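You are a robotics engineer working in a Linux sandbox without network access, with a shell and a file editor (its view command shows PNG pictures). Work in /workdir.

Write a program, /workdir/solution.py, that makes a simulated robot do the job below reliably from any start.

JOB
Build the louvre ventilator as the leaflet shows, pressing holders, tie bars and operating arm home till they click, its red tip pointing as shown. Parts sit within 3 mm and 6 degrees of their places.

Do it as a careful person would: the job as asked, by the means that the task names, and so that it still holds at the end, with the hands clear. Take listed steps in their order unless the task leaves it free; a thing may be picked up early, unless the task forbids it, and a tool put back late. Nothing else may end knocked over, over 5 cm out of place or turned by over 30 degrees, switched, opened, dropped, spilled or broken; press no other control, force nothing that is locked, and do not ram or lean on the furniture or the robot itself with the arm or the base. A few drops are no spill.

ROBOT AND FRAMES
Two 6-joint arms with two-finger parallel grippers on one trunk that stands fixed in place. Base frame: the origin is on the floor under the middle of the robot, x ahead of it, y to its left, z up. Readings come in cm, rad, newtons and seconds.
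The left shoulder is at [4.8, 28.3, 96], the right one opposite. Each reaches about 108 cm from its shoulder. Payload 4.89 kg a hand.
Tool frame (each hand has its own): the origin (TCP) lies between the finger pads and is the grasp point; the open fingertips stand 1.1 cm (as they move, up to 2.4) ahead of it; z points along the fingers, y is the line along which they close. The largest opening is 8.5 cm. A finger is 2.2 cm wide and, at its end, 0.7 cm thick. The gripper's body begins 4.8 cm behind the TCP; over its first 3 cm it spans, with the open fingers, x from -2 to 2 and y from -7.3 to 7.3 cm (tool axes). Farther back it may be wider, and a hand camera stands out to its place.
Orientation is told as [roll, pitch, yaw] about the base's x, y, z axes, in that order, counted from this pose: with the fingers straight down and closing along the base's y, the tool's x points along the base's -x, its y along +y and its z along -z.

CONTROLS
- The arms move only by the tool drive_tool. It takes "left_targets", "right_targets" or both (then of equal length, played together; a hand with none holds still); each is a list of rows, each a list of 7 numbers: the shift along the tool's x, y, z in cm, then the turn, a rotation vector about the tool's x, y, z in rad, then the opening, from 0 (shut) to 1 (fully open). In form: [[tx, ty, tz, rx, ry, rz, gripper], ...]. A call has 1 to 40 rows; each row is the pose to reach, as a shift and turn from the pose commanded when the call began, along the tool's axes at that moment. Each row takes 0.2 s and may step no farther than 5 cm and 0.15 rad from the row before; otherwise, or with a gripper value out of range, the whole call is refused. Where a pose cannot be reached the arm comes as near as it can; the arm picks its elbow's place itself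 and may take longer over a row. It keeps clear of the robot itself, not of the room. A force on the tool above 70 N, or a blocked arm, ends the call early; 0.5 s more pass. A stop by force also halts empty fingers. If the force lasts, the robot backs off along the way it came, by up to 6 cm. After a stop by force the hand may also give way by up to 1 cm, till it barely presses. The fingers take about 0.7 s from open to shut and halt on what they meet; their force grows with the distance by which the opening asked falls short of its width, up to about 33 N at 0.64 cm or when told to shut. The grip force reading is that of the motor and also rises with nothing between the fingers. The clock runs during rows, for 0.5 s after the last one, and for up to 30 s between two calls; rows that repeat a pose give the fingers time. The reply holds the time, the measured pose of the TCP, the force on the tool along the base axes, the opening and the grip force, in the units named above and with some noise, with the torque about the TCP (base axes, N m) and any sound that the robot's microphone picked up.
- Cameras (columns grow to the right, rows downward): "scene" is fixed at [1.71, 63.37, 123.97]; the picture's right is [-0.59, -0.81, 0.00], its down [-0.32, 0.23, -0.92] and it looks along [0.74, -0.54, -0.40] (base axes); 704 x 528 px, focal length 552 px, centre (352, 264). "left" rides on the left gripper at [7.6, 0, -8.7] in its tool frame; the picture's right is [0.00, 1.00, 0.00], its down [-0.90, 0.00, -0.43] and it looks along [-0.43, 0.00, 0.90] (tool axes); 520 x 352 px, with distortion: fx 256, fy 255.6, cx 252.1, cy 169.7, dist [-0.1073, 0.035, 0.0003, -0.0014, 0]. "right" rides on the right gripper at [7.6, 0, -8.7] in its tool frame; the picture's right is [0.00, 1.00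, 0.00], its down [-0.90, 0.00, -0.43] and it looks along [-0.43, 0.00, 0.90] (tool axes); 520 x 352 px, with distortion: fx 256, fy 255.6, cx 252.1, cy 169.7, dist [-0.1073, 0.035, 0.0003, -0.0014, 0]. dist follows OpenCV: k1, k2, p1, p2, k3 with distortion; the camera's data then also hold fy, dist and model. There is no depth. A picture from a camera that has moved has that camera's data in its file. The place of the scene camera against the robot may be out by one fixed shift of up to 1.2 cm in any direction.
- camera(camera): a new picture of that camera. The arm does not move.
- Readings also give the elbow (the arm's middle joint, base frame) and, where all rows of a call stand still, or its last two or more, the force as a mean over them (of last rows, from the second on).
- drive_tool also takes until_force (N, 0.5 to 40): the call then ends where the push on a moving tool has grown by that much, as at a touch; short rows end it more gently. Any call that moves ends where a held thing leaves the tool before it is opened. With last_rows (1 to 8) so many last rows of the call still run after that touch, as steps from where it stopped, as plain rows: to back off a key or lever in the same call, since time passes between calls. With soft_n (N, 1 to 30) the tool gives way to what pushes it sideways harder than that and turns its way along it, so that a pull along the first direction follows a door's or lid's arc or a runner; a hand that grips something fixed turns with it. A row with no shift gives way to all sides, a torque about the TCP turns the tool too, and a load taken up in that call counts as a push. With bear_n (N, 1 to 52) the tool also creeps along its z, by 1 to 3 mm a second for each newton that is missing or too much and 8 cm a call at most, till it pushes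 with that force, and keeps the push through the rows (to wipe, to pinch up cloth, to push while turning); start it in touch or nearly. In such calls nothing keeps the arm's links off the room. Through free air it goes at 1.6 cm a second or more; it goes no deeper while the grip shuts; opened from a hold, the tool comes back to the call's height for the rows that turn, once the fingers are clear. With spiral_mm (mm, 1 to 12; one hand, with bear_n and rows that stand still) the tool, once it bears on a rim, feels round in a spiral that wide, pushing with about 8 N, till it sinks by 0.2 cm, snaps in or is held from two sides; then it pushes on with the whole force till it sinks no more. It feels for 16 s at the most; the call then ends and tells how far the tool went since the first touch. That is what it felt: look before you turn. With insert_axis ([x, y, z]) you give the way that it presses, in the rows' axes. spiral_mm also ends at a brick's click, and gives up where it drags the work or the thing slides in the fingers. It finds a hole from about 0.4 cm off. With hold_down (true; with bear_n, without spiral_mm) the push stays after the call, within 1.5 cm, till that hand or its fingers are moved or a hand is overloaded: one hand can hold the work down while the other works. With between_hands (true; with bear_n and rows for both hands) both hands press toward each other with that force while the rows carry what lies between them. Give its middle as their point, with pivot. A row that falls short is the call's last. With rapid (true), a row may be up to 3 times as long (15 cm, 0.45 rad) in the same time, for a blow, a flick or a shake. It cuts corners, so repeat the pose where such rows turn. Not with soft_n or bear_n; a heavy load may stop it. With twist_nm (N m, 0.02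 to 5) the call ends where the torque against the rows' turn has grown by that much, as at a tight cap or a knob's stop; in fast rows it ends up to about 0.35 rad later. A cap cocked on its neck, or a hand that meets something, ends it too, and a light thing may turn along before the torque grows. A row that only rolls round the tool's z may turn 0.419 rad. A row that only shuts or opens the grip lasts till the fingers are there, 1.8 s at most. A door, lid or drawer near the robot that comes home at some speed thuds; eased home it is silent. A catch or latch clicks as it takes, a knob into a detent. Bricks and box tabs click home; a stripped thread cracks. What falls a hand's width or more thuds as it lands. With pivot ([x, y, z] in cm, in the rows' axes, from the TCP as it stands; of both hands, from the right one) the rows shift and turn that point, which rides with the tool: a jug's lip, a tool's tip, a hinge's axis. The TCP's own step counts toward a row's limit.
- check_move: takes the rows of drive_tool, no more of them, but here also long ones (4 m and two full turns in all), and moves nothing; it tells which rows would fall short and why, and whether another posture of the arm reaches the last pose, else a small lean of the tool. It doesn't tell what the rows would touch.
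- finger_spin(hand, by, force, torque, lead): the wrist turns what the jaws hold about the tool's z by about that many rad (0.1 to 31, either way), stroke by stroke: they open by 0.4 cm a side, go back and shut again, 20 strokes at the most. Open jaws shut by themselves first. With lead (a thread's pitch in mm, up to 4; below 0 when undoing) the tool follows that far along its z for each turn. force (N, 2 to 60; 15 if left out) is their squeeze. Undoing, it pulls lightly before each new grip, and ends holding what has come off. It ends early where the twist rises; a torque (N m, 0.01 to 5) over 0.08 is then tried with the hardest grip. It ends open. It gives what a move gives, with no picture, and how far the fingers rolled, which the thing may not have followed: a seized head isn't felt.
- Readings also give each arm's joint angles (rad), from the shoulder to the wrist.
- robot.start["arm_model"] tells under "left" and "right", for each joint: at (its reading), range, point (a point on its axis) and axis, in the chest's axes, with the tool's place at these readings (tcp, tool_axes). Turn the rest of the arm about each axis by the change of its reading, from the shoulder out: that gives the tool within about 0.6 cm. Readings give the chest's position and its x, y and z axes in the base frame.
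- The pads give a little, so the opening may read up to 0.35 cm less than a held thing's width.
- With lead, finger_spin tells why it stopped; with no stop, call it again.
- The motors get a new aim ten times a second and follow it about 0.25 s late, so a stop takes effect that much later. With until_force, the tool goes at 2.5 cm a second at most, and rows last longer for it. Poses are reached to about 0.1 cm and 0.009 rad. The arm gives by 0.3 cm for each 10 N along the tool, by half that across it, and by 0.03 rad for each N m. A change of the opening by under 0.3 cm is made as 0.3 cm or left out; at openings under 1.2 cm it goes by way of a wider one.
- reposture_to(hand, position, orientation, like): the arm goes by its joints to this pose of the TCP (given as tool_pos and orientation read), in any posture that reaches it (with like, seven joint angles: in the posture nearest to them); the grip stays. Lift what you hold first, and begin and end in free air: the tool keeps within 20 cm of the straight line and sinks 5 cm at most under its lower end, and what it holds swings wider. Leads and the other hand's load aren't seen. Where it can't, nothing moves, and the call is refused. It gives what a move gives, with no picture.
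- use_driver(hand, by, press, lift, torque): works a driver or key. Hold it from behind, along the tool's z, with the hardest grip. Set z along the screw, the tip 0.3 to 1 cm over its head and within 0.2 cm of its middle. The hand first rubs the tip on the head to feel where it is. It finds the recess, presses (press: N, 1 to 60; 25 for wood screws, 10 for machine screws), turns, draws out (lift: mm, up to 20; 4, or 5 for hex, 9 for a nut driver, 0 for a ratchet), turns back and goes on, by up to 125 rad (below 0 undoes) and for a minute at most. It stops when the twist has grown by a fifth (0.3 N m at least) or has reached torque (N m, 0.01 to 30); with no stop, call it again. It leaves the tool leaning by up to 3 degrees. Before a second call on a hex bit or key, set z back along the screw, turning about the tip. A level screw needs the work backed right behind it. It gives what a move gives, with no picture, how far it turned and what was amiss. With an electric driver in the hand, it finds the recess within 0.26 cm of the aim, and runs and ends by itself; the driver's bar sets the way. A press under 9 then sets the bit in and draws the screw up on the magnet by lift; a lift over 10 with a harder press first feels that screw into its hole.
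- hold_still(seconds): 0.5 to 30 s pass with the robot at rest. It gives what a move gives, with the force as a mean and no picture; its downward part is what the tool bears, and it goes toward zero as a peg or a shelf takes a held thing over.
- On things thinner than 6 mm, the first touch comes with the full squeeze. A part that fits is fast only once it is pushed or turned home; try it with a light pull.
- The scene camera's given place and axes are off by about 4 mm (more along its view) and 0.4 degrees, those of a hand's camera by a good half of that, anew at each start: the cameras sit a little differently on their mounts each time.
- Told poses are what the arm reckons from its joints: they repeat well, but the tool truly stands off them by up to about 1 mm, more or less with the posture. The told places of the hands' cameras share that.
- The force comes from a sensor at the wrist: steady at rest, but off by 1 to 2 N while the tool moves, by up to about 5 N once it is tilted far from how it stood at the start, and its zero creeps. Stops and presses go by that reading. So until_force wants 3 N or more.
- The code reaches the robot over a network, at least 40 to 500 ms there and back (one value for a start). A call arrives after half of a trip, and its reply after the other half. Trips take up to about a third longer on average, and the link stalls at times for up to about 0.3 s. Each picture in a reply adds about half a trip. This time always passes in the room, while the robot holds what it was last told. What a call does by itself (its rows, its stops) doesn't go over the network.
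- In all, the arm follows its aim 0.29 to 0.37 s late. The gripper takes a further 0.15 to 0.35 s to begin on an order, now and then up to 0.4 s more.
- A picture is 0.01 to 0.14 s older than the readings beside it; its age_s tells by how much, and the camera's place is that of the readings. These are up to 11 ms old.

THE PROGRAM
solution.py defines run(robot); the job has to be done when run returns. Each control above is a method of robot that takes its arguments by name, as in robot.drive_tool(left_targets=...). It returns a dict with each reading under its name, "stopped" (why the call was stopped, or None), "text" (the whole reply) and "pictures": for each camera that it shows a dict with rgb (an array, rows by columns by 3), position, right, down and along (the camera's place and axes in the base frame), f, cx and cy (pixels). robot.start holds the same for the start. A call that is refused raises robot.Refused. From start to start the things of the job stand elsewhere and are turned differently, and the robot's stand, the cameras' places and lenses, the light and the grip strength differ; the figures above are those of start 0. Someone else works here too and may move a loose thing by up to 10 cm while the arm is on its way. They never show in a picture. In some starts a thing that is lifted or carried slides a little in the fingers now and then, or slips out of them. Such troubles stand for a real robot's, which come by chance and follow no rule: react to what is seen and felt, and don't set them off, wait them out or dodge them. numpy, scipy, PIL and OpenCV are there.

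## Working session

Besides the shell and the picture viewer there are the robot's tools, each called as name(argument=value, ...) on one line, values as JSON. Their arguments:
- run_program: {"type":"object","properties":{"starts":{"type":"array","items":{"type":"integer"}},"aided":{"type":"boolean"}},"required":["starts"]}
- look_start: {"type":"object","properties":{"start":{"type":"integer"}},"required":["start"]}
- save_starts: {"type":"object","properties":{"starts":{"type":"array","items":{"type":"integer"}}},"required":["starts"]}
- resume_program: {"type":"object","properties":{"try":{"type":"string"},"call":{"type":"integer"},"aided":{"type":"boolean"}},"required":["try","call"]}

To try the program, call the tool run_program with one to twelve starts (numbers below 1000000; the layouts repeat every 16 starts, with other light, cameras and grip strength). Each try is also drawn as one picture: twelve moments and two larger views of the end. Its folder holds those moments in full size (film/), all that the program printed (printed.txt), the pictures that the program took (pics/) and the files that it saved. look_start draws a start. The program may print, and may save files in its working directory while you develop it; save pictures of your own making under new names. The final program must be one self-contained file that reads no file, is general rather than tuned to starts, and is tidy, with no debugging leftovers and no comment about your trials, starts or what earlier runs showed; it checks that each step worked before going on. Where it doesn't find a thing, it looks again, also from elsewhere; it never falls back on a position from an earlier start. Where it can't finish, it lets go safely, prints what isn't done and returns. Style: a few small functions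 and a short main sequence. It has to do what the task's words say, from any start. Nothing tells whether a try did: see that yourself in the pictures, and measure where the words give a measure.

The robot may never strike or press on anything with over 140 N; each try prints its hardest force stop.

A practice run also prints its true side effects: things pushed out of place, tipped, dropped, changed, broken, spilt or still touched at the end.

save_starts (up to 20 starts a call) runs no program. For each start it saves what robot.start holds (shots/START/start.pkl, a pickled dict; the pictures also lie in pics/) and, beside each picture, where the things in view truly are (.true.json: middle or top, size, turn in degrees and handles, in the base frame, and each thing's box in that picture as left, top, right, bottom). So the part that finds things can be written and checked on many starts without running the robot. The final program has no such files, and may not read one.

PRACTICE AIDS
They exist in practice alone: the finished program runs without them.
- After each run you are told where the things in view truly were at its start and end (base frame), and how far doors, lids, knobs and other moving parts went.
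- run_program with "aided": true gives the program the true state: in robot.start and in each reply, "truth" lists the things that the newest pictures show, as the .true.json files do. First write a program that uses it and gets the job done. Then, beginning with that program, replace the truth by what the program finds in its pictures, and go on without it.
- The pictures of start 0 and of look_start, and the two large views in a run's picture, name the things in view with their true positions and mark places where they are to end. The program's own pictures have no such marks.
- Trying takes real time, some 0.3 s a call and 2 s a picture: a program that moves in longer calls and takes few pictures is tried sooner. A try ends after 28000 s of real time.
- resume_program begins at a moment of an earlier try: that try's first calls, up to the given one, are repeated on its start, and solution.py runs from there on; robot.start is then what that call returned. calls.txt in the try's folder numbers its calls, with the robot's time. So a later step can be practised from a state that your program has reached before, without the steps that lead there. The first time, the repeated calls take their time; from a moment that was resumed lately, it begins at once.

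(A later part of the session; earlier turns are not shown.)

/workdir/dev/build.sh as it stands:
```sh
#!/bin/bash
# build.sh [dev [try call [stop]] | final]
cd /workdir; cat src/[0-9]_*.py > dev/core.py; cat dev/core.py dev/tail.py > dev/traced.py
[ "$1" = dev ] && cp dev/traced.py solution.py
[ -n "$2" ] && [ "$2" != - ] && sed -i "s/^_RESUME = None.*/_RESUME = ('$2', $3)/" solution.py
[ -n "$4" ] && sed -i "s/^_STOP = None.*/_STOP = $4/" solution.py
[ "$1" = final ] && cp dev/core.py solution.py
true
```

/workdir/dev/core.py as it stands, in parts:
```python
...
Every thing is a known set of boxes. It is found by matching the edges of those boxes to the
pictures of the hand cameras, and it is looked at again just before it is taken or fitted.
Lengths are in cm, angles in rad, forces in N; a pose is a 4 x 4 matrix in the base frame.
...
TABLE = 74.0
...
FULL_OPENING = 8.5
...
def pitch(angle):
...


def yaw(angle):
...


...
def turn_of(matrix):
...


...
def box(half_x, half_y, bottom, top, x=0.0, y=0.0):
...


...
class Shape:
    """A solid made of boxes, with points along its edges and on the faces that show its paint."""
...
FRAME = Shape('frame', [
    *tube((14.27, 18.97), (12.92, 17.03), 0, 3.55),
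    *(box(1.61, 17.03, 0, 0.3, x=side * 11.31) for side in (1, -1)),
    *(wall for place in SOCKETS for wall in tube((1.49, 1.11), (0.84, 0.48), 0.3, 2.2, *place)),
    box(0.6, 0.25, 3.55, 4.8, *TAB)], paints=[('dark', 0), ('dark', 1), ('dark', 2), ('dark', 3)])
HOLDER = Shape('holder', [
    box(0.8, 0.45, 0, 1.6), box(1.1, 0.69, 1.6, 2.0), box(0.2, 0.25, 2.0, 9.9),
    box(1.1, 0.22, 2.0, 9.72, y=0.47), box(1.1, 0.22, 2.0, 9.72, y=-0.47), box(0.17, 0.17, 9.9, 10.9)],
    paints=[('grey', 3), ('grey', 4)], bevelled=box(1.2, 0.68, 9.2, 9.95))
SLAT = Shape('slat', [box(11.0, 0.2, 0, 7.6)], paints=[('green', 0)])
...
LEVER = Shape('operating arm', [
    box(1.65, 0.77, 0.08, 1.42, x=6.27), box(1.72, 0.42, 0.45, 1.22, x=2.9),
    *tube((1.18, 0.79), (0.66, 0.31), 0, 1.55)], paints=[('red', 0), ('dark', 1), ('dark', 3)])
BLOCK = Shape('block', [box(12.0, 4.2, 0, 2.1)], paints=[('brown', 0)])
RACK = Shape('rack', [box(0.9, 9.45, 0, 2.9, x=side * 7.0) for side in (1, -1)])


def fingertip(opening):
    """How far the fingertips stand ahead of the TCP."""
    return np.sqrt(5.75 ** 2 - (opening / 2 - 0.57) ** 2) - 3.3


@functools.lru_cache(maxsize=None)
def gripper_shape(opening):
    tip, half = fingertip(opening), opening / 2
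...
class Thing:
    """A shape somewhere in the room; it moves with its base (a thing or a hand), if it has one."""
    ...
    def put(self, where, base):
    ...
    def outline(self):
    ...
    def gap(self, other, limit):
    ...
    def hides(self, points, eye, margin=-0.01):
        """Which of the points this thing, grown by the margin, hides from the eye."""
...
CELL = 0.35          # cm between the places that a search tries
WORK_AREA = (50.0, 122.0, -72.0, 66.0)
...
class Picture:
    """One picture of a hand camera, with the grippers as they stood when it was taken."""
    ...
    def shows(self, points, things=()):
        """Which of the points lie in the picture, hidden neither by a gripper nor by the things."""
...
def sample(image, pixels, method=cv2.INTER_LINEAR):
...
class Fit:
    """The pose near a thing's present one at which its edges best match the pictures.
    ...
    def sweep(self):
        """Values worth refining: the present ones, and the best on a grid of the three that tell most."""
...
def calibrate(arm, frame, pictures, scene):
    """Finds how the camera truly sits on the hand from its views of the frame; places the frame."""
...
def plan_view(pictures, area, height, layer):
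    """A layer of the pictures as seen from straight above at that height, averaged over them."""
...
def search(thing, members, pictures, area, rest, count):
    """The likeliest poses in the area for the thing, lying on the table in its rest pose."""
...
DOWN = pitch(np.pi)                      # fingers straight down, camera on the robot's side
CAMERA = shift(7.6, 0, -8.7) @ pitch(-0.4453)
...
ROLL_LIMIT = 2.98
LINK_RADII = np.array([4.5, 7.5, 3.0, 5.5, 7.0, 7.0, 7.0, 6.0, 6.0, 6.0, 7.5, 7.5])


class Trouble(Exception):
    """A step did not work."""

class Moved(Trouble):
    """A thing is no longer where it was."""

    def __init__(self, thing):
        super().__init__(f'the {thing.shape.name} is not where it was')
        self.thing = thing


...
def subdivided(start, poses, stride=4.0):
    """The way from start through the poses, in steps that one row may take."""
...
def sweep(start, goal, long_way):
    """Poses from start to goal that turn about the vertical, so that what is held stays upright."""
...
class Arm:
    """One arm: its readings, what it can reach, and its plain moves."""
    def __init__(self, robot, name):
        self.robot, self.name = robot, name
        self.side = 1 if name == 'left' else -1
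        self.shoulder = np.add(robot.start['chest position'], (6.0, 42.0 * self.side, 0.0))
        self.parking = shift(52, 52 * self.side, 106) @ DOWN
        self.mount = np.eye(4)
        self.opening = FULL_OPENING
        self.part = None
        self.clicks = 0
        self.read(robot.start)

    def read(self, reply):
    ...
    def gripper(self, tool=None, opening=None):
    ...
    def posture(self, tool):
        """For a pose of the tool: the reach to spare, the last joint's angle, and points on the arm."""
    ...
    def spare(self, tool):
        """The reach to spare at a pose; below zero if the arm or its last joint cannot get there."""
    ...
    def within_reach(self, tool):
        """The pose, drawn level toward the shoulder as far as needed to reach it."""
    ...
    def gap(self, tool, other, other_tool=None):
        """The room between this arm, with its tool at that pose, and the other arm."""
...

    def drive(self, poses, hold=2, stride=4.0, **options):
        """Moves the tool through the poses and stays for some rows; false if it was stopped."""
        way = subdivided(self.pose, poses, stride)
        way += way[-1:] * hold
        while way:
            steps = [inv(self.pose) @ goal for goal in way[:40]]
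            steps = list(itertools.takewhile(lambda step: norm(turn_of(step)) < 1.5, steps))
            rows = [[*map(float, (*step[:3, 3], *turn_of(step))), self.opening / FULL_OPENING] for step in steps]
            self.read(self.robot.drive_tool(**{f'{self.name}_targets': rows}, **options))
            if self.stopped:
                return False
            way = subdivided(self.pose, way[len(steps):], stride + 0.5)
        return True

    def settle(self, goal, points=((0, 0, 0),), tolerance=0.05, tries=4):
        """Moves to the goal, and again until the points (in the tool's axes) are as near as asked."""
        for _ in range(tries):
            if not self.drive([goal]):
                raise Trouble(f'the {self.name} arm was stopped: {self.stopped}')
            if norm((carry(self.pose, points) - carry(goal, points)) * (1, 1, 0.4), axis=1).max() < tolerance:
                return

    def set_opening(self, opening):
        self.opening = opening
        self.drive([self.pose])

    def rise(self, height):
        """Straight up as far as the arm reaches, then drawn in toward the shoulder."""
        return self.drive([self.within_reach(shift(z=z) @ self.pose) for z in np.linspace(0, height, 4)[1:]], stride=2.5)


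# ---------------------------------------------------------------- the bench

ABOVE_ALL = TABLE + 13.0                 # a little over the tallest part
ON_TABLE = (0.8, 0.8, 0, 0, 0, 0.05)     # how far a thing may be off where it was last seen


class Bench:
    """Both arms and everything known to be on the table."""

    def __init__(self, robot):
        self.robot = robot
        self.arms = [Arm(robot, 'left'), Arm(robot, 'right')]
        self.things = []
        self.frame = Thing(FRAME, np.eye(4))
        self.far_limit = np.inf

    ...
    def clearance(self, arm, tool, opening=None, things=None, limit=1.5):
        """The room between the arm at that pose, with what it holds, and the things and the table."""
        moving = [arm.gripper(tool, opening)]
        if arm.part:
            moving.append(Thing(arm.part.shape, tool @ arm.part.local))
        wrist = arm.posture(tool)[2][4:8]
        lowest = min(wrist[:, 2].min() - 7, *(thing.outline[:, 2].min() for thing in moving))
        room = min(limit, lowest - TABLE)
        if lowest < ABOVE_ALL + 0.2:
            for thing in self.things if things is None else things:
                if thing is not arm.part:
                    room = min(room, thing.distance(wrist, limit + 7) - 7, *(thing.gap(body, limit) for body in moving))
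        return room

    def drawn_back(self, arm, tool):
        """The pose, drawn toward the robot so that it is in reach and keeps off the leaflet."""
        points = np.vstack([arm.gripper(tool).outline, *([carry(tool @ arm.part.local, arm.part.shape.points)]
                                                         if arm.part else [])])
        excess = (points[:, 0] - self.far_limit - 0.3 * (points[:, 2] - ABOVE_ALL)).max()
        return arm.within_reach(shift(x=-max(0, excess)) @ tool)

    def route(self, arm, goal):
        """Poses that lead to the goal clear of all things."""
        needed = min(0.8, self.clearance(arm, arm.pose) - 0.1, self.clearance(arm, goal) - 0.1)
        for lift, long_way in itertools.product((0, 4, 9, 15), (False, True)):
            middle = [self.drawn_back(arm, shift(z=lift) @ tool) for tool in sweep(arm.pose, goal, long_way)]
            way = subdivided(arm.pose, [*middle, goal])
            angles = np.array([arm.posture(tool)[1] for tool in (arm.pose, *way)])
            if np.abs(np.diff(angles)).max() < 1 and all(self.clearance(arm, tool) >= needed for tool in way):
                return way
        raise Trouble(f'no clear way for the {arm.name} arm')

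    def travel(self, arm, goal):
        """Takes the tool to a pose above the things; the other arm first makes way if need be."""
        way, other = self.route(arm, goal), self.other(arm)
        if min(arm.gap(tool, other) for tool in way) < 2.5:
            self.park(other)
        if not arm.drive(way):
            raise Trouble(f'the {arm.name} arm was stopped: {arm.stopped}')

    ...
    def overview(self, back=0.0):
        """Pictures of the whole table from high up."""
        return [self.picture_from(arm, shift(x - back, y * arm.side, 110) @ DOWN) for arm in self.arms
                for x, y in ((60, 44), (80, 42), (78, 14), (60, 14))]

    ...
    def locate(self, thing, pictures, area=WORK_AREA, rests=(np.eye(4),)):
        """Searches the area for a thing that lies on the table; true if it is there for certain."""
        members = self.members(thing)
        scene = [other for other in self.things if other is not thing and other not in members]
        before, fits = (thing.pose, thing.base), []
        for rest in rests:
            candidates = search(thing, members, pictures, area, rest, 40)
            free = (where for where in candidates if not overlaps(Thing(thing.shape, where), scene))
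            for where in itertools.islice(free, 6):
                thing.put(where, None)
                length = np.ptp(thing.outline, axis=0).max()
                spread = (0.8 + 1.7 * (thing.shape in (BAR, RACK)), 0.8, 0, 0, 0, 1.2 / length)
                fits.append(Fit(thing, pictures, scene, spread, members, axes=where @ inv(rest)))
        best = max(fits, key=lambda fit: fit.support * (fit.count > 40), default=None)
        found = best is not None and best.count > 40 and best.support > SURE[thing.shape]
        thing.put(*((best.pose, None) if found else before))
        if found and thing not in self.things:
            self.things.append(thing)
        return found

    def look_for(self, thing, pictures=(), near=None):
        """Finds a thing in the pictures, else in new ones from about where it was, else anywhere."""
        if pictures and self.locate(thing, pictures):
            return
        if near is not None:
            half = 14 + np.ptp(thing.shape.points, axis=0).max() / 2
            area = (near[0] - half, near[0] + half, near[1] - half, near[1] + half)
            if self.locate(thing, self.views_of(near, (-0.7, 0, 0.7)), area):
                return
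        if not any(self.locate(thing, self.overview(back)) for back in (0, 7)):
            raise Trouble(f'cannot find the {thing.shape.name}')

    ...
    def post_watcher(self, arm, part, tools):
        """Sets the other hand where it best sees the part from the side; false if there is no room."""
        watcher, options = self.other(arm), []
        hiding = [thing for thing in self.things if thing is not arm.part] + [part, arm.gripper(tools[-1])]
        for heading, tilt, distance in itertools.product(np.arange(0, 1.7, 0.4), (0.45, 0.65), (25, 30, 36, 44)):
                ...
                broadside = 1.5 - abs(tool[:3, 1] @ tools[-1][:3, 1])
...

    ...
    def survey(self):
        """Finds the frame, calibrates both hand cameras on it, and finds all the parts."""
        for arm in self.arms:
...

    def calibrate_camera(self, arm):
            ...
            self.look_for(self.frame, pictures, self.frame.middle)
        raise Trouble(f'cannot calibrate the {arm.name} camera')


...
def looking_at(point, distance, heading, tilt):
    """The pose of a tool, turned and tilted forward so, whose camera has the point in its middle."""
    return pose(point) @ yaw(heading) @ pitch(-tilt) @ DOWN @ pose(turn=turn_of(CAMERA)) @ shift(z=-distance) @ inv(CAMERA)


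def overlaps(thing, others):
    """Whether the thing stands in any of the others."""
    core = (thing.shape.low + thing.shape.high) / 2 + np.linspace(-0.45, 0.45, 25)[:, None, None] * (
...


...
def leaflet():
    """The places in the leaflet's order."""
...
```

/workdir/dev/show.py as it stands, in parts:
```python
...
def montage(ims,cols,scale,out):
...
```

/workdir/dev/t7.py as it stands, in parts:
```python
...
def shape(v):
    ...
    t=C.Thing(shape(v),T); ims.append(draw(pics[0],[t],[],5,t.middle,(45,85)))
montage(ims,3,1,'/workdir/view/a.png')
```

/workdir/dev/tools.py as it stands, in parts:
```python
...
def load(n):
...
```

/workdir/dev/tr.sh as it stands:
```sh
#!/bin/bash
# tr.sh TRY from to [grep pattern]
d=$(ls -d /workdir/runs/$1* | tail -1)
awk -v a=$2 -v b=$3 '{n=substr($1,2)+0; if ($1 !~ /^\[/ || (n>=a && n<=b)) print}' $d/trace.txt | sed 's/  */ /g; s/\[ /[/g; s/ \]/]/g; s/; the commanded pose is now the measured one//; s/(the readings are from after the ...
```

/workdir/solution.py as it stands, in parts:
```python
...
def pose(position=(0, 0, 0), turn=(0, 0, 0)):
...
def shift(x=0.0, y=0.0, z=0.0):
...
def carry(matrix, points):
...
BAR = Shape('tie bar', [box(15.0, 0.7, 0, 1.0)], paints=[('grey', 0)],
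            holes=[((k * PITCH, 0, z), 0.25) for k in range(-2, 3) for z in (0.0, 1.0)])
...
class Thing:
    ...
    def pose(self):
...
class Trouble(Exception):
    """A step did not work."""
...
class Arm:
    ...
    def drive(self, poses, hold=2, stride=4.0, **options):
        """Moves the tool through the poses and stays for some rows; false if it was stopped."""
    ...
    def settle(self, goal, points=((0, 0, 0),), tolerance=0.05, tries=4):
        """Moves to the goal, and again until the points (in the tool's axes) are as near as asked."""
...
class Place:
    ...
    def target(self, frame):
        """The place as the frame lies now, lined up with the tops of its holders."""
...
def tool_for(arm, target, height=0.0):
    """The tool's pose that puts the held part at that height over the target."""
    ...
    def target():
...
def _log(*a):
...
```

```bash
cd /workdir/dev && python3 - <<'EOF'
import pickle,glob,numpy as np
for n,run in [(2,'021'),(4,'021'),(5,'021'),(8,'021'),(10,'021'),(14,'021'),(0,'022'),(11,'022'),(12,'022')]:
    st=pickle.load(open(f'/workdir/runs/{run}_start{n}/states.pkl','rb')); d=st[min(st)]
    get=lambda name:[L for nm,L,b in d['things'] if nm==name]
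    pickle.dump(get('frame')+get('block')+get('rack')+get('operating arm')+get('tie bar'),open(f'data/lay{n}.pkl','wb'))
for n in range(16):
    print(n,*[f"{nm}({T[0,3]:.0f},{T[1,3]:.0f},{np.degrees(np.arctan2(T[1,0],T[0,0])):.0f})" for nm,T in zip('FBRLbb',pickle.load(open(f'data/lay{n}.pkl','rb')))])
EOF
(python3 mock.py 0 1 2 3 4 5 6 7 > /tmp/m1 & python3 mock.py 8 9 10 11 12 13 14 15 > /tmp/m2; wait; cat /tmp/m1 /tmp/m2)
```

```text
0 F(77,10,0) B(75,-18,167) R(72,45,172) L(58,-14,80) b(77,-44,118) b(78,-27,-0)
1 F(77,5,-0) B(81,-22,177) R(77,40,10) L(59,-28,66) b(87,-39,168) b(97,-31,0)
2 F(77,0,-0) B(81,-29,178) R(89,34,160) L(66,-23,-112) b(85,-43,175) b(78,-38,178)
3 F(82,-5,-0) B(84,-33,175) R(89,32,165) L(66,-28,-70) b(83,-43,176) b(91,-49,9)
4 F(77,-5,-0) B(80,-31,5) R(86,28,154) L(63,-27,-110) b(87,-43,-1) b(81,-51,170)
5 F(77,-0,0) B(86,-26,3) R(86,34,22) L(62,-25,-71) b(90,-49,144) b(87,-35,175)
6 F(82,15,0) B(85,-11,176) R(85,47,5) L(70,-9,-109) b(81,-38,29) b(107,-23,174)
7 F(82,-0,0) B(87,-28,4) R(81,34,4) L(64,-30,-69) b(87,-37,1) b(93,-47,163)
8 F(77,5,0) B(81,-23,6) R(83,39,21) L(63,-19,-107) b(74,-39,8) b(77,-32,0)
9 F(77,0,0) B(79,-28,2) R(70,35,6) L(63,-32,87) b(99,-15,85) b(75,-46,135)
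10 F(82,10,-0) B(93,-19,6) R(80,47,157) L(69,-19,70) b(86,-32,11) b(87,-44,4)
11 F(77,-5,-0) B(86,-32,177) R(80,32,14) L(68,-58,-5) b(84,-47,177) b(95,-42,4)
12 F(77,5,-0) B(80,-20,-0) R(83,38,12) L(64,-21,-89) b(76,-38,5) b(92,-30,10)
13 F(77,5,-0) B(82,-21,4) R(79,42,147) L(67,-46,149) b(77,-37,0) b(74,-32,174)
14 F(77,5,0) B(80,-22,6) R(71,37,175) L(65,-26,139) b(85,-44,15) b(87,-31,2)
15 F(87,10,-0) B(90,-19,2) R(86,47,30) L(75,-24,127) b(86,-40,2) b(84,-30,176)
0 [77.0, 9.96] l28 l28 l28 r28 r28 r28 r28 r28 r28 r28 l0 l0 l0 l0 l0 r-36x4 r0x-3 r0 2s
1 [76.95, 5.02] l28 l28 r28 r28 r28 r28 r28 r28 r28 r28 l0 l0 l0 l0 l10 r24x4 r12x-4 r0 2s
2 [77.01, 0.14] l28 r36 r28 r28 r28 r28 r28 r28 r28 r28 l0 l0 l0 l10 l20 r24x4 r0x3 r0 2s
3 [82.02, -5.04] r44 r36 r28 r28 r28 r28 r28 r28 r28 r28 l0 l10 l20 l20 l-40 r-36x-4 r0x3 r0 2s
4 [77.0, -5.01] r36 r28 r28 r28 r28 r28 r28 r28 r28 r28 l0 l0 l0x2 l10 l20 r24x4 r0x-3 NONE 2s
5 [77.07, -0.02] l28 r36 r28 r28 r28 r28 r28 r28 r28 r28 l0 l0 l0 l10 l20 r24x4 r0x3 r0 2s
6 [82.01, 14.99] l28 l28 l28 l28 l36 l36 r28 r28 r28 r28 l0 l0 l0 l0 l10 NONE r24x4 l0 1s
7 [82.05, -0.04] l44 r36 r36 r28 r28 r28 r28 r28 r28 r28 l0 l0 l10 l20 l20 r-45x-4L-12 r0x3 r0 2s
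8 [76.97, 5.0] l28 l28 r28 r28 r28 r28 r28 r28 r28 r28 l0 l0 l0 l0 l10 r-24x-4 r0x-3 l0 2s
9 [77.0, 0.08] l28 r36 r28 r28 r28 r28 r28 r28 r28 r28 l0 l0 l0 l10 l20 r-24x4 r12x-4L-12 r0 2s
10 [82.0, 10.04] l36 NONE r44 r36 r28 r28 r28 r28 r36 r36 l0 l0 l0 l0x2 l10 r-45x-11 r0x-3 r0 1s
11 [77.01, -4.94] r36 r28 r28 r28 r28 r28 r28 r28 r28 r28 l0 l0 l0 l10 l20 r24x4 r12x-4 r0 2s
12 [76.98, 4.94] l28 l28 r28 r28 r28 r28 r28 r28 r28 r28 l0 l0 l0 l0 l10 r24x-4 r0x-3 r0 2s
13 [76.99, 5.04] l28 l28 r28 r28 r28 r28 r28 r28 r28 r28 l0 l0 l0 l0 l10 r24x4 r0x-3 r0 2s
14 [76.9, 4.98] l28 l28 r28 r28 r28 r28 r28 r28 r28 r28 l0 l0 l0 l0 l10 r-24x-4 r0x-3 r0 2s
15 [86.98, 9.99] l28 l36 l36 r44 r36 r28 r28 r28 r28 r36 l0 l0 l10 l20 l20 NONE r0x3 r0 1s
```

```bash
cd /workdir && dev/build.sh dev 016_start1 472 16 && cat >> solution.py <<'EOF'


def feel_in(arm, target):
    ends = carry(arm.part.local, [BAR.low.min(0), BAR.high.max(0)])
    for offset in [(0.34, 0), (0.26, 0), (0.18, 0), (0.12, 0), (-0.12, 0), (-0.18, 0), (-0.26, 0), (0, 0.26), (0, 0.18), (0, 0.12), (0, -0.12), (0, -0.18), (0, -0.26)]:
        goal = shift(*offset) @ target
        arm.settle(tool_for(arm, goal, 1.5), ends, 0.07, 4)
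        rest = arm.load
        out = []
        for h in (1.0, 0.8, 0.6, 0.4):
            arm.drive([tool_for(arm, goal, h)], stride=0.25)
            out.append(f'{(arm.part.pose[:3, 3] - target[:3, 3]).round(2)} F{(arm.load - rest)[:3].round(1)}')
            if arm.load[2] - rest[2] > 6:
                break
        _log('PROBE', offset, *out)
        arm.drive([tool_for(arm, goal, 1.6)])
    raise Trouble('probe done')
EOF
```

```text
(no output)
```

resume_program(try="016_start1", call=472, aided=true)

```text
start 1: the program ran to its end; ended at 1108 s after 101 calls; force stops 0; side effects: vent bar2 is still touched; picture: runs/023_start1/film.png
truly, at the start (base frame, cm): frosted slat middle [75.6, 48.1, 78.6], turned -80.0 degrees; frosted slat middle [76.3, 44.2, 78.6], turned -80.0 degrees; frosted slat middle [77.1, 40.2, 78.6], turned -80.0 degrees; frosted slat middle [77.8, 36.3, 78.6], turned -80.0 degrees; frosted slat middle [78.5, 32.4, 78.6], turned -80.0 degrees; blade holder middle [70.9, -19.2, 80.0], turned -93.0 degrees; blade holder middle [70.7, -23.8, 80.0], turned -93.0 degrees; blade holder middle [75.9, -19.4, 80.0], turned -93.0 degrees; blade holder middle [75.7, -24.0, 80.0], turned -93.0 degrees; blade holder middle [80.9, -19.7, 80.0], turned -93.0 degrees; blade holder middle [80.7, -24.3, 80.0], turned -93.0 degrees; blade holder middle [85.9, -19.9, 80.0], turned -93.0 degrees; blade holder middle [85.7, -24.5, 80.0], turned -93.0 degrees; blade holder middle [90.9, -20.2, 80.0], turned -93.0 degrees; blade holder middle [90.7, -24.8, 80.0], turned -93.0 degrees; tie bar middle [97.5, -31.3, 74.5], turned 0.0 degrees
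truly, at the end (base frame, cm): frosted slat middle [77.0, 18.4, 80.4], turned -90.0 degrees; frosted slat middle [77.0, 11.7, 80.4], turned -90.0 degrees; frosted slat middle [77.0, 5.0, 80.4], turned -90.0 degrees; frosted slat middle [77.0, -1.7, 80.4], turned -90.0 degrees; frosted slat middle [77.0, -8.4, 80.4], turned -90.0 degrees; blade holder middle [88.3, 18.4, 80.1], turned -90.0 degrees; blade holder middle [88.3, 11.7, 80.1], turned -90.0 degrees; blade holder middle [88.3, -1.7, 80.1], turned -90.0 degrees; blade holder middle [88.3, 5.0, 80.1], turned -90.0 degrees; blade holder middle [65.8, 18.4, 80.1], turned -90.0 degrees; blade holder middle [88.3, -8.4, 80.1], turned -90.0 degrees; blade holder middle [65.7, 5.0, 80.1], turned -90.0 degrees; blade holder middle [65.8, 11.7, 80.1], turned -90.0 degrees; blade holder middle [65.7, -8.4, 80.1], turned -90.0 degrees; blade holder middle [65.8, -1.7, 80.1], turned -90.0 degrees; tie bar middle [97.5, -31.3, 74.5], turned 0.0 degrees
Stopped: probe done. Not done: far tie bar, near tie bar, operating arm
calls 573 t 1107 real 213 cpu 2
```

```bash
cd /workdir && dev/tr.sh 023 472 600 "PROBE|!!|snap|fit tie" 230
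```

```text
[475] fit tie bar p1/1 n87 s0.81 w0.81 [86.93 -39.38 74. 0. 0. 167.53] d [0.03 -0.01 0. 0. 0. -0.05] 
[488] fit tie bar p2/2 n207 s0.79 w0.76 [83.76 5.07 89.09 0.25 -0.1 -89.89] d [-0.07 -0.01 0. -0.04 -0. 0.14] 
[488] fit tie bar p2/2 n207 s0.79 w0.76 [83.76 5.07 89.09 0.25 -0.1 -89.89] d [-0.07 -0.01 0. -0.04 -0. 0.14] 
[493] PROBE (0.34, 0) [0.38 -0. 1.12] F[0.6 0.1 3.1] [0.38 -0.02 1.12] F[1. 0.3 8.5]
[497] PROBE (0.26, 0) [0.27 -0.03 1.12] F[-0.3 -0.2 4.] [0.27 -0.03 1.12] F[0. 0.5 8.6]
[502] PROBE (0.18, 0) [0.16 0.01 1.08] F[-0.1 0.4 1.8] [0.19 -0.02 1.07] F[-2.6 1. 6.6]
[508] PROBE (0.12, 0) [0.12 0.08 1.05] F[-0.6 0.4 2.] [0.1 -0.05 0.74] F[-1. 0.5 0.2] [0.12 0.03 0.67] F[-2. -0.2 0.5] [0.11 -0. 0.44] F[-1.2 -0.2 0.8]
[516] PROBE (-0.12, 0) [-0.12 -0.09 1.07] F[0. -0.2 2.8] [-0.08 0.06 0.73] F[-0.3 -0.3 0.8] [-0.1 -0. 0.56] F[2.2 -0.1 -0.2] [-0.11 0.03 0.48] F[0.8 0. 0.8]
[522] PROBE (-0.18, 0) [-0.14 -0.03 1.05] F[1. -0.4 2.5] [-0.17 -0.06 0.83] F[2.3 -0.5 3.4] [-0.19 -0.01 0.67] F[1.8 -1.5 5.3] [-0.21 0.02 0.68] F[2.6 -1.2 9.]
[528] PROBE (-0.26, 0) [-0.2 0.04 0.98] F[0.7 0.3 0.6] [-0.24 0.03 0.96] F[2. 0.9 3.1] [-0.24 -0.02 0.69] F[2.8 0.8 4.8] [-0.25 -0.02 0.69] F[2.1 0.6 7.9]
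[533] PROBE (0, 0.26) [0.06 0.27 1.16] F[0.5 -0.6 3.1] [0. 0.26 1.12] F[0.8 -0.7 7.8]
[539] PROBE (0, 0.18) [0.02 0.19 1.1] F[-0.1 0. 3.2] [0.02 0.19 1.1] F[0. 0.5 7.6]
[548] PROBE (0, 0.12) [0.01 0.11 0.97] F[-0.5 -0.1 0.4] [0.03 0.1 0.8] F[0. -2.4 0.5] [-0.01 0.15 0.59] F[-0.6 -0.6 -0.6] [0.03 0.13 0.34] F[0. -0.1 -0.2]
[555] PROBE (0, -0.12) [0.03 -0.15 1.12] F[0. 0. 2.6] [0.06 -0.13 1.11] F[0.1 0.2 8.6]
[562] PROBE (0, -0.18) [0.02 -0.11 1.07] F[0.2 0.3 3.7] [0.05 -0.15 1.06] F[-1.4 1.8 7.8]
[569] PROBE (0, -0.26) [0.03 -0.25 1.1] F[-0.1 -0.3 2.8] [0.05 -0.24 1.09] F[-0.2 0.3 8.9]
[570] !! fill Trouble probe done
```

```bash
cd /workdir/dev && ./build.sh && cat > t8.py <<'EOF'
from tools import *
ims=[]
for n in (1,3,6,15):
    P,arms,truth=load(n); S=[p for k,p in P.items() if k[1] in 'ABCD']
    area=(48,118,-70,70)
    im=np.dstack([plan_view(S,area,TABLE,lambda p,px,c=c: sample(p.rgb[...,c],px)) for c in range(3)])
    im=np.clip(im*170/np.percentile(im,90),0,255).astype(np.uint8)
    im=cv2.resize(im,None,fx=1.6,fy=1.6)[::-1,::-1].copy()
    for x in range(50,118,10):
        r=int(im.shape[0]-(x-48)/CELL*1.6); cv2.line(im,(0,r),(14,r),(255,0,0),1); cv2.line(im,(300,r),(340,r),(255,0,0),1); cv2.putText(im,str(x),(16,r+4),0,.4,(255,0,0))
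    ims.append(im)
montage(ims,2,1,'/workdir/view/a.png')
EOF
python3 t8.py && echo ok
```

```text
ok
```

View /workdir/view/a.png

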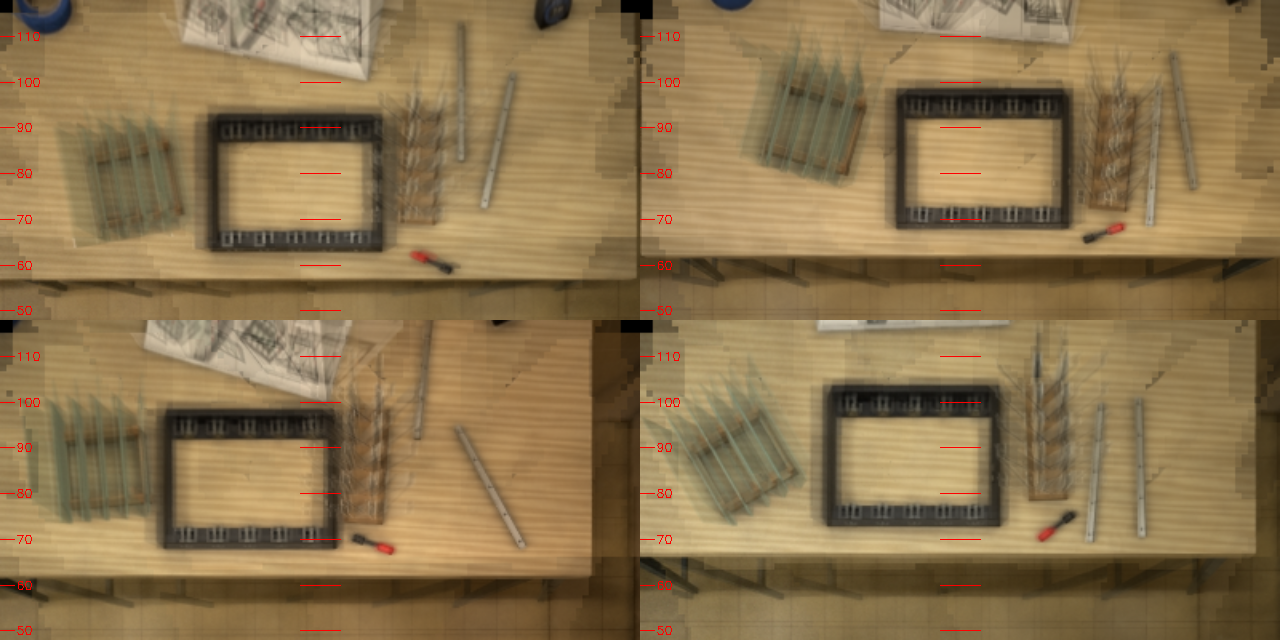

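```bash
cd /workdir && python3 - <<'EOF'
import re,glob,numpy as np
np.set_printoptions(precision=1,suppress=True,linewidth=200)
for f in ['016_start1','021_start5','021_start8','021_start14']:
    L=open(f'runs/{f}/trace.txt').read().splitlines()
    for i,l in enumerate(L):
        if ' slide_down' in l and '!!' not in l:
            seg=[x for x in L[i-16:i] if 'drive' in x][-13:]
            F=np.array([[float(v) for v in ' '.join(re.search(r'F \[(.*?)\] \[(.*?)\]',x).groups()).split()] for x in seg])
            print(f[-7:],F[:,2]-F[0,2],'M',np.round(100*(F[:,4]-F[0,4])).astype(int))
EOF
```

```text
_start1 [0.  0.8 0.7 0.5 0.5 1.1 0.6 1.  1.3 1.3 0.2 4.9] M [  0   0   1  -5   2  -1  -1   0  11   7   6 -27]
_start1 [ 0.   0.5 -0.1  0.2 -0.1  0.4  0.7  0.3  0.4  0.1  6.4] M [ 0  3  2 -2 -4 -3  3 -2  5  5  2]
_start1 [ 0.  -0.3 -0.4 -0.3  0.1 -0.1 -0.4 -0.5 -0.6  0.  -0.4  0.8  5. ] M [  0   1  -2  -1   0   1   0  -3   1   9  -6   3 -49]
_start1 [ 0.  -0.3  0.4  0.2  0.3  0.3  0.6  0.7  1.4  0.9  0.5  1.4  7.8] M [  0  -7   5  -3  -1  -5   4   7   1  -5   0 -14  25]
_start1 [ 0.   0.6  0.6  0.9  0.5  0.   0.3  0.5  0.3 -0.1  0.8  0.6  3.6] M [  0  -6  -1  -2   2 -12  -4  -2 -13 -15  -8 -10 -33]
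_start5 [ 0.  -0.1 -0.5 -0.4  0.1 -0.2 -0.2 -0.2  0.  -0.5 -0.2  0.4  4.8] M [  0   2  -1   0  -3  -3  -3  -2  -8  -7   3  -9 -24]
_start5 [ 0.  -0.5 -0.2  0.2  0.2  0.4 -0.2 -0.1  0.   0.3  0.1  0.2  2.7] M [  0   0  -7  -7  -8  -5 -12  -7  -5  -7  -3  -3 -24]
_start5 [ 0.  -0.4 -0.2 -0.2  0.1 -0.3 -0.1 -0.1 -0.1  0.  -0.6  0.   2.9] M [  0   1   5   1   4   5   3   1  -1   0   1   0 -34]
_start8 [ 0.   0.  -0.2 -0.2 -0.1  0.1  0.4  0.2 -0.1 -0.2 -0.2  0.   1.6] M [  0   0  -4  -6  -1  -3   3   3  -3  -1   2   0 -28]
_start8 [ 0.  -0.1  0.3 -0.3 -0.1  0.3  0.4 -0.1 -0.2  0.   0.2  0.7  2.8] M [  0  -3   1  -3  -8  -1  -2  -3  -4  -8  -1 -10 -36]
_start8 [ 0.   3.3  3.   2.8  3.   3.4  3.1  3.2  3.8  0.7  0.9  9.9 13.6] M [  0 -34 -30 -26 -37 -37 -34 -36 -31   7  12  38  45]
start14 [0.  0.6 0.8 1.  0.3 0.8 0.9 0.7 0.6 0.5 0.8 1.3 5. ] M [  0  -1   5   5   0   6   0   7  -4   7  -1  -5 -30]
start14 [ 0.   0.3  0.6  0.5 -0.4  0.2 -0.1  0.8  1.1  0.4  0.6  0.   4.3] M [  0  -1  -7  -4  -6  -9 -11  -3  -1  -4  -9   4  30]
```

```bash
cd /workdir && python3 - <<'EOF'
p='src/3_arms.py'; s=open(p).read()
s=s.replace('''    def __init__(self, thing):
        super().__init__(f'the {thing.shape.name} is not where it was')
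''','''    def __init__(self, thing, how='is not where it was'):
        super().__init__(f'the {thing.shape.name} {how}')
''')
s=s.replace('''        self.part = None
        self.clicks = 0
''','''        self.part, self.part_width, self.origin = None, 0.0, None
        self.clicks = 0
''')
a=s.index("    def drive(")
s=s[:a]+'''    def drive(self, poses, hold=2, stride=4.0, **options):
        """Moves the tool through the poses and stays for some rows; false if it was stopped."""
        way = subdivided(self.pose, poses, stride)
        way += way[-1:] * hold
        while way:
            steps = [inv(self.pose) @ goal for goal in way[:40]]
            steps = list(itertools.takewhile(lambda step: norm(turn_of(step)) < 1.5, steps))
            rows = [[*map(float, (*step[:3, 3], *turn_of(step))), self.opening / FULL_OPENING] for step in steps]
            try:
                self.read(self.robot.drive_tool(**{f'{self.name}_targets': rows}, **options))
            except self.robot.Refused as refusal:
                raise Trouble(f'a move of the {self.name} arm was refused: {refusal}')
            self.check_hold()
            if self.stopped:
                return False
            way = subdivided(self.pose, way[len(steps):], stride + 0.5)
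        return True

    def move(self, poses, **options):
        """A drive that nothing should stop."""
        if not self.drive(poses, **options):
            raise Trouble(f'the {self.name} arm was stopped: {self.stopped}')

    def settle(self, goal, points=((0, 0, 0),), tolerance=0.05, tries=4):
        """Moves to the goal, and again until the points (in the tool's axes) are as near as asked."""
        for _ in range(tries):
            self.move([goal])
            if norm((carry(self.pose, points) - carry(goal, points)) * (1, 1, 0.4), axis=1).max() < tolerance:
                return

    def check_hold(self):
        if self.part and (self.width < self.part_width - 0.25 or 'left the tool' in str(self.stopped)):
            part, self.part = self.part, None
            part.put(part.pose, None)
            raise Moved(part, 'has slipped out of the fingers')

    def set_opening(self, opening):
        self.opening = opening
        self.drive([self.pose])

    def rise(self, height):
        """Straight up as far as the arm reaches, then drawn in toward the shoulder."""
        self.drive([self.within_reach(shift(z=z) @ self.pose) for z in np.linspace(0, height, 4)[1:]], stride=2.5)

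    def withdraw(self, margin=0.5):
        """Takes the hand, and what it holds, up above all things."""
        lowest = min(thing.outline[:, 2].min() for thing in (self.gripper(), self.part) if thing)
        if lowest < ABOVE_ALL + margin:
            self.rise(ABOVE_ALL + margin - lowest)

    def release(self, where, base):
        """Opens the fingers a little, leaving the part there, and withdraws."""
        part, self.part = self.part, None
        part.put(where, base)
        self.set_opening(self.part_width + EASE)
        self.withdraw()


'''
s=s.replace('''LINK_RADII = np.array([4.5, 7.5, 3.0, 5.5, 7.0, 7.0, 7.0, 6.0, 6.0, 6.0, 7.5, 7.5])
''','''LINK_RADII = np.array([4.5, 7.5, 3.0, 5.5, 7.0, 7.0, 7.0, 6.0, 6.0, 6.0, 7.5, 7.5])
ABOVE_ALL = TABLE + 13.0                 # a little over the tallest part
SLACK = 1.15                             # how much wider than a part the fingers open to take it
EASE = 0.7                               # and to let it go
''')
open(p,'w').write(s)

p='src/1_shapes.py'; s=open(p).read()
s=s.replace('''RACK = Shape('rack', [box(0.9, 9.45, 0, 2.9, x=side * 7.0) for side in (1, -1)])
''','''RACK = Shape('rack', [box(0.9, 9.45, 0, 2.9, x=side * 7.0) for side in (1, -1)])

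# The stand on which each kind of part can rest, and its seats there.
STANDS = {
    HOLDER: (BLOCK, [shift(5.0 * k, 2.3 * side, 0.5) for k in range(-2, 3) for side in (1, -1)]),
    SLAT: (RACK, [shift(0, 4.0 * k, 0.8) for k in range(-2, 3)]),
    BAR: (BLOCK, [shift(x, 0, 2.1) @ yaw(heading) for heading in (0, np.pi / 2) for x in (0, -7, 7)]),
    LEVER: (BLOCK, [shift(x, 0, 2.1) @ yaw(k * np.pi / 4) @ shift(-2.7) for x in (0, -6, 6) for k in range(8)]),
}
''')
open(p,'w').write(s)
EOF
cat > src/4_bench.py <<'EOF'
# ---------------------------------------------------------------- the bench

ON_TABLE = (0.8, 0.8, 0, 0, 0, 0.05)     # how far a thing may be off where it was last seen
# How well the edges of a thing must match for it to count as found.
SURE = {FRAME: 0.42, BLOCK: 0.42, RACK: 0.5, BAR: 0.58, LEVER: 0.52, HOLDER: 0.45, SLAT: 0.45}


def looking_at(point, distance, heading, tilt):
    """The pose of a tool, turned and tilted forward so, whose camera has the point in its middle."""
    camera = pose(point) @ yaw(heading) @ pitch(-tilt) @ DOWN @ shift(z=-distance)
    return camera @ inv(CAMERA)


def overlaps(thing, others):
    """Whether the thing stands in any of the others."""
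    low, high = thing.shape.low, thing.shape.high
    core = (low + high) / 2 + np.linspace(-0.45, 0.45, 25)[:, None, None] * (high - low)
    return any(other.distance(carry(thing.pose, core.reshape(-1, 3)), 0.1) == 0 for other in others)


class Bench:
    """Both arms and everything known to be on the table."""

    def __init__(self, robot):
        self.robot = robot
        self.arms = [Arm(robot, 'left'), Arm(robot, 'right')]
        self.things = []
        self.missing = []
        self.frame = Thing(FRAME, np.eye(4))
        self.far_limit = np.inf

    def other(self, arm):
        return self.arms[arm is self.arms[0]]

    def members(self, thing):
        return [member for member in self.things if member.base is thing]

    def free_seats(self, shape):
        """Where on its stand there is room for such a part."""
        stand = next(thing for thing in self.things if thing.shape is STANDS[shape][0])
        seats = (Thing(shape, stand.pose @ seat, stand) for seat in STANDS[shape][1])
        return [seat for seat in seats if all(seat.gap(thing, 1) >= 1 for thing in self.things if thing is not stand)]

    # moving

    def clearance(self, arm, tool, opening=None, things=None, limit=1.5):
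        """The room between the arm at that pose, with what it holds, and the things and the table."""
        moving = [arm.gripper(tool, opening)]
        if arm.part:
            moving.append(Thing(arm.part.shape, tool @ arm.part.local))
        wrist = arm.posture(tool)[2][4:8]
        lowest = min(wrist[:, 2].min() - 7, *(thing.outline[:, 2].min() for thing in moving))
        room = min(limit, lowest - TABLE)
        if lowest < ABOVE_ALL + 0.2:
            for thing in self.things if things is None else things:
                if thing is not arm.part:
                    room = min(room, thing.distance(wrist, limit + 7) - 7, *(thing.gap(body, limit) for body in moving))
        return room

    def drawn_back(self, arm, tool):
        """The pose, drawn toward the robot so that it is in reach and keeps off the leaflet."""
        points = arm.gripper(tool).outline
        if arm.part:
            points = np.vstack([points, carry(tool @ arm.part.local, arm.part.shape.points)])
        excess = (points[:, 0] - self.far_limit - 0.3 * (points[:, 2] - ABOVE_ALL)).max()
        return arm.within_reach(shift(x=-max(0, excess)) @ tool)

    def route(self, arm, goal):
        """Poses that lead to the goal clear of all things."""
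        needed = min(0.8, self.clearance(arm, arm.pose) - 0.1, self.clearance(arm, goal) - 0.1)
        for lift, long_way in itertools.product((0, 4, 9, 15), (False, True)):
            middle = [self.drawn_back(arm, shift(z=lift) @ tool) for tool in sweep(arm.pose, goal, long_way)]
            way = subdivided(arm.pose, [*middle, goal])
            angles = np.array([arm.posture(tool)[1] for tool in (arm.pose, *way)])
            if np.abs(np.diff(angles)).max() < 1 and all(self.clearance(arm, tool) >= needed for tool in way):
                return way
        raise Trouble(f'no clear way for the {arm.name} arm')

    def travel(self, arm, goal):
        """Takes the tool to a pose above the things; the other arm first makes way if need be."""
        way, other = self.route(arm, arm.within_reach(goal)), self.other(arm)
        if min(arm.gap(tool, other) for tool in way) < 2.5:
            self.park(other)
        arm.move(way)

    def park(self, arm):
        arm.move(self.route(arm, arm.parking))

    # looking

    def picture(self, arm):
        data = self.robot.camera(camera=arm.name)['pictures'][arm.name]
        return Picture(data, arm, [hand.gripper() for hand in self.arms])

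    def picture_from(self, arm, tool):
        if not arm.part:
            arm.opening = FULL_OPENING
        self.travel(arm, tool)
        return self.picture(arm)

    def overview(self, back=0.0):
        """Pictures of the whole table from high up."""
        return [self.picture_from(arm, shift(x - back, y * arm.side, 110) @ DOWN) for arm in self.arms
                for x, y in ((60, 44), (80, 42), (78, 14), (60, 14))]

    def views_of(self, point, distance):
        """Pictures of a place from three sides, by the nearer of the free hands."""
        arm = min(self.arms, key=lambda arm: (bool(arm.part), norm(point - arm.shoulder)))
        views = [looking_at(carry(pose(point) @ yaw(heading), (4, 0, 0)), distance, heading, 0.4)
                 for heading in np.array((0.9, 0, -1.3)) * arm.side]
        return [self.picture_from(arm, self.drawn_back(arm, tool)) for tool in views]

    def locate(self, thing, pictures, area=WORK_AREA, rests=(np.eye(4),)):
        """Searches the area for a thing that lies on the table; true if it is there for certain."""
        members = self.members(thing)
        scene = [other for other in self.things if other is not thing and other not in members]
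        before, fits = (thing.pose, thing.base), []
        for rest in rests:
            candidates = search(thing, members, pictures, area, rest, 40)
            free = (where for where in candidates if not overlaps(Thing(thing.shape, where), scene))
            for where in itertools.islice(free, 6):
                thing.put(where, None)
                length = np.ptp(thing.outline, axis=0).max()
                spread = (0.8 + 1.7 * (thing.shape in (BAR, RACK)), 0.8, 0, 0, 0, 1.2 / length)
                fits.append(Fit(thing, pictures, scene, spread, members, axes=where @ inv(rest)))
        best = max(fits, key=lambda fit: fit.support * (fit.count > 40), default=None)
        found = best is not None and best.count > 40 and best.support > SURE[thing.shape]
        thing.put(*((best.pose, None) if found else before))
        if found and thing.shape is FRAME and thing.pose[0, 0] < 0:
            thing.put(thing.pose @ yaw(np.pi), None)
        if found and thing not in self.things:
            self.things.append(thing)
        return found

    def look_for(self, thing, pictures=(), near=None):
        """Finds a thing in the pictures, else in new ones from about where it was, else anywhere."""
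        if pictures and self.locate(thing, pictures):
            return
        if near is not None:
            half = 14 + np.ptp(thing.shape.points, axis=0).max() / 2
            area = (near[0] - half, near[0] + half, near[1] - half, near[1] + half)
            if self.locate(thing, self.views_of((*near[:2], TABLE + 3), 36), area):
                return
        if not any(self.locate(thing, self.overview(back)) for back in (0, 7)):
            raise Trouble(f'cannot find the {thing.shape.name}')

    def confirm(self, thing, pictures, spread=ON_TABLE, axes=None):
        """Corrects where a thing is; the pictures must show it about there."""
        fit = Fit(thing, pictures, self.things, spread, self.members(thing), axes)
        if fit.count < 25 or fit.weakest < SURE[thing.shape] - 0.12:
            raise Moved(thing)
        thing.put(fit.pose, thing.base)

    def check_frame(self, picture):
        """Corrects where the frame is for the hand that took the picture."""
        kept, turned = (Fit(self.frame, [picture], self.things, spread, self.members(self.frame))
                        for spread in ((0.3, 0.3, 0, 0, 0, 0), (1.0, 1.0, 0, 0, 0, 0.04)))
        fit = turned if turned.support > kept.support + 0.03 else kept
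        if fit.weakest < SURE[FRAME] - 0.06:
            raise Moved(self.frame)
        self.frame.put(fit.pose, None)
        return picture

    def placed_by_frame(self, picture):
        """The picture, with its camera's place corrected by the frame that it shows."""
        fit = Fit(self.frame, [picture], self.things, (0.3, 0.3, 0.15, 0.002, 0.002, 0.004), self.members(self.frame))
        if fit.count > 100 and fit.support > SURE[FRAME]:
            picture.told = self.frame.pose @ inv(fit.pose) @ picture.told
        return picture

    def look_at_work(self, arm, watched):
        own = self.check_frame(self.picture(arm))
        return [own, self.placed_by_frame(self.picture(self.other(arm)))] if watched else [own]

    def post_watcher(self, arm, part, tools):
        """Sets the other hand where it best sees the part from the side; false if there is no room."""
        watcher, options = self.other(arm), []
        hiding = [thing for thing in self.things if thing is not arm.part] + [part, arm.gripper(tools[-1])]
        for heading, tilt, distance in itertools.product(np.arange(0, 1.7, 0.4), (0.45, 0.65), (25, 30, 36, 44)):
            tool = self.drawn_back(watcher, looking_at(part.middle + (0, 0, 2.5), distance, arm.side * heading, tilt))
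            if watcher.spare(tool) > 0 and min(watcher.gap(tool, arm, at) for at in tools) > 3.5:
                hidden = np.any([thing.hides(part.outline, (tool @ CAMERA)[:3, 3]) for thing in hiding], axis=0)
                broadside = 1.5 - abs(tool[:3, 1] @ tools[-1][:3, 1])
                options.append(((~hidden).mean() * broadside ** 0.5 / distance ** 0.7, tool))
        watcher.opening = FULL_OPENING
        for _, tool in sorted(options, key=lambda option: -option[0]):
            if self.clearance(watcher, tool, FULL_OPENING) >= 1.2:
                way = self.route(watcher, tool)
                if min(watcher.gap(step, arm) for step in way) > 2:
                    return watcher.drive(way)
        return False

    def survey(self):
        """Finds the frame, calibrates both hand cameras on it, and finds all the parts."""
        for arm in self.arms:
            arm.rise(110 - arm.pose[2, 3])
        pictures = self.overview()
        self.look_for(self.frame, pictures)
        self.far_limit = self.frame.middle[0] + 19
        for arm in self.arms:
            self.calibrate_camera(arm)
        for shape in (HOLDER, SLAT):
            stand = Thing(STANDS[shape][0], np.eye(4))
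            self.things += [Thing(shape, seat, stand) for seat in STANDS[shape][1]]
            self.look_for(stand, pictures)
        for shape in (LEVER, BAR, BAR):
            self.look_for(Thing(shape, np.eye(4)), pictures)

    def calibrate_camera(self, arm):
        views = ((-3, 34, 0, 0.45), (-4, 30, -1.3, 0.45), (-6, 29, 0, 0.15), (-6, 29, 1.2, 0.45), (3, 31, 0, 0.9))
        for _ in range(3):
            pictures = [self.picture_from(arm, looking_at(self.frame.middle + (x, 0, 0), distance, heading * arm.side, tilt))
                        for x, distance, heading, tilt in views]
            if calibrate(arm, self.frame, pictures, self.things):
                return
            self.look_for(self.frame, pictures, self.frame.middle)
        raise Trouble(f'cannot calibrate the {arm.name} camera')


EOF
python3 - <<'EOF'
import sys; sys.path.insert(0,'/workdir/dev')
from core import *
np.set_printoptions(precision=3,suppress=True)
old=looking_at((1,2,3),30,0.4,0.2)
new=pose((1,2,3)) @ yaw(.4) @ pitch(-(0.2+0.4453)) @ DOWN @ shift(z=-30) @ inv(CAMERA)
print(abs(old-new).max(), (old@CAMERA)[:3,2])
EOF
```

```text
3.552713678800501e-15 [ 0.554  0.234 -0.799]
```

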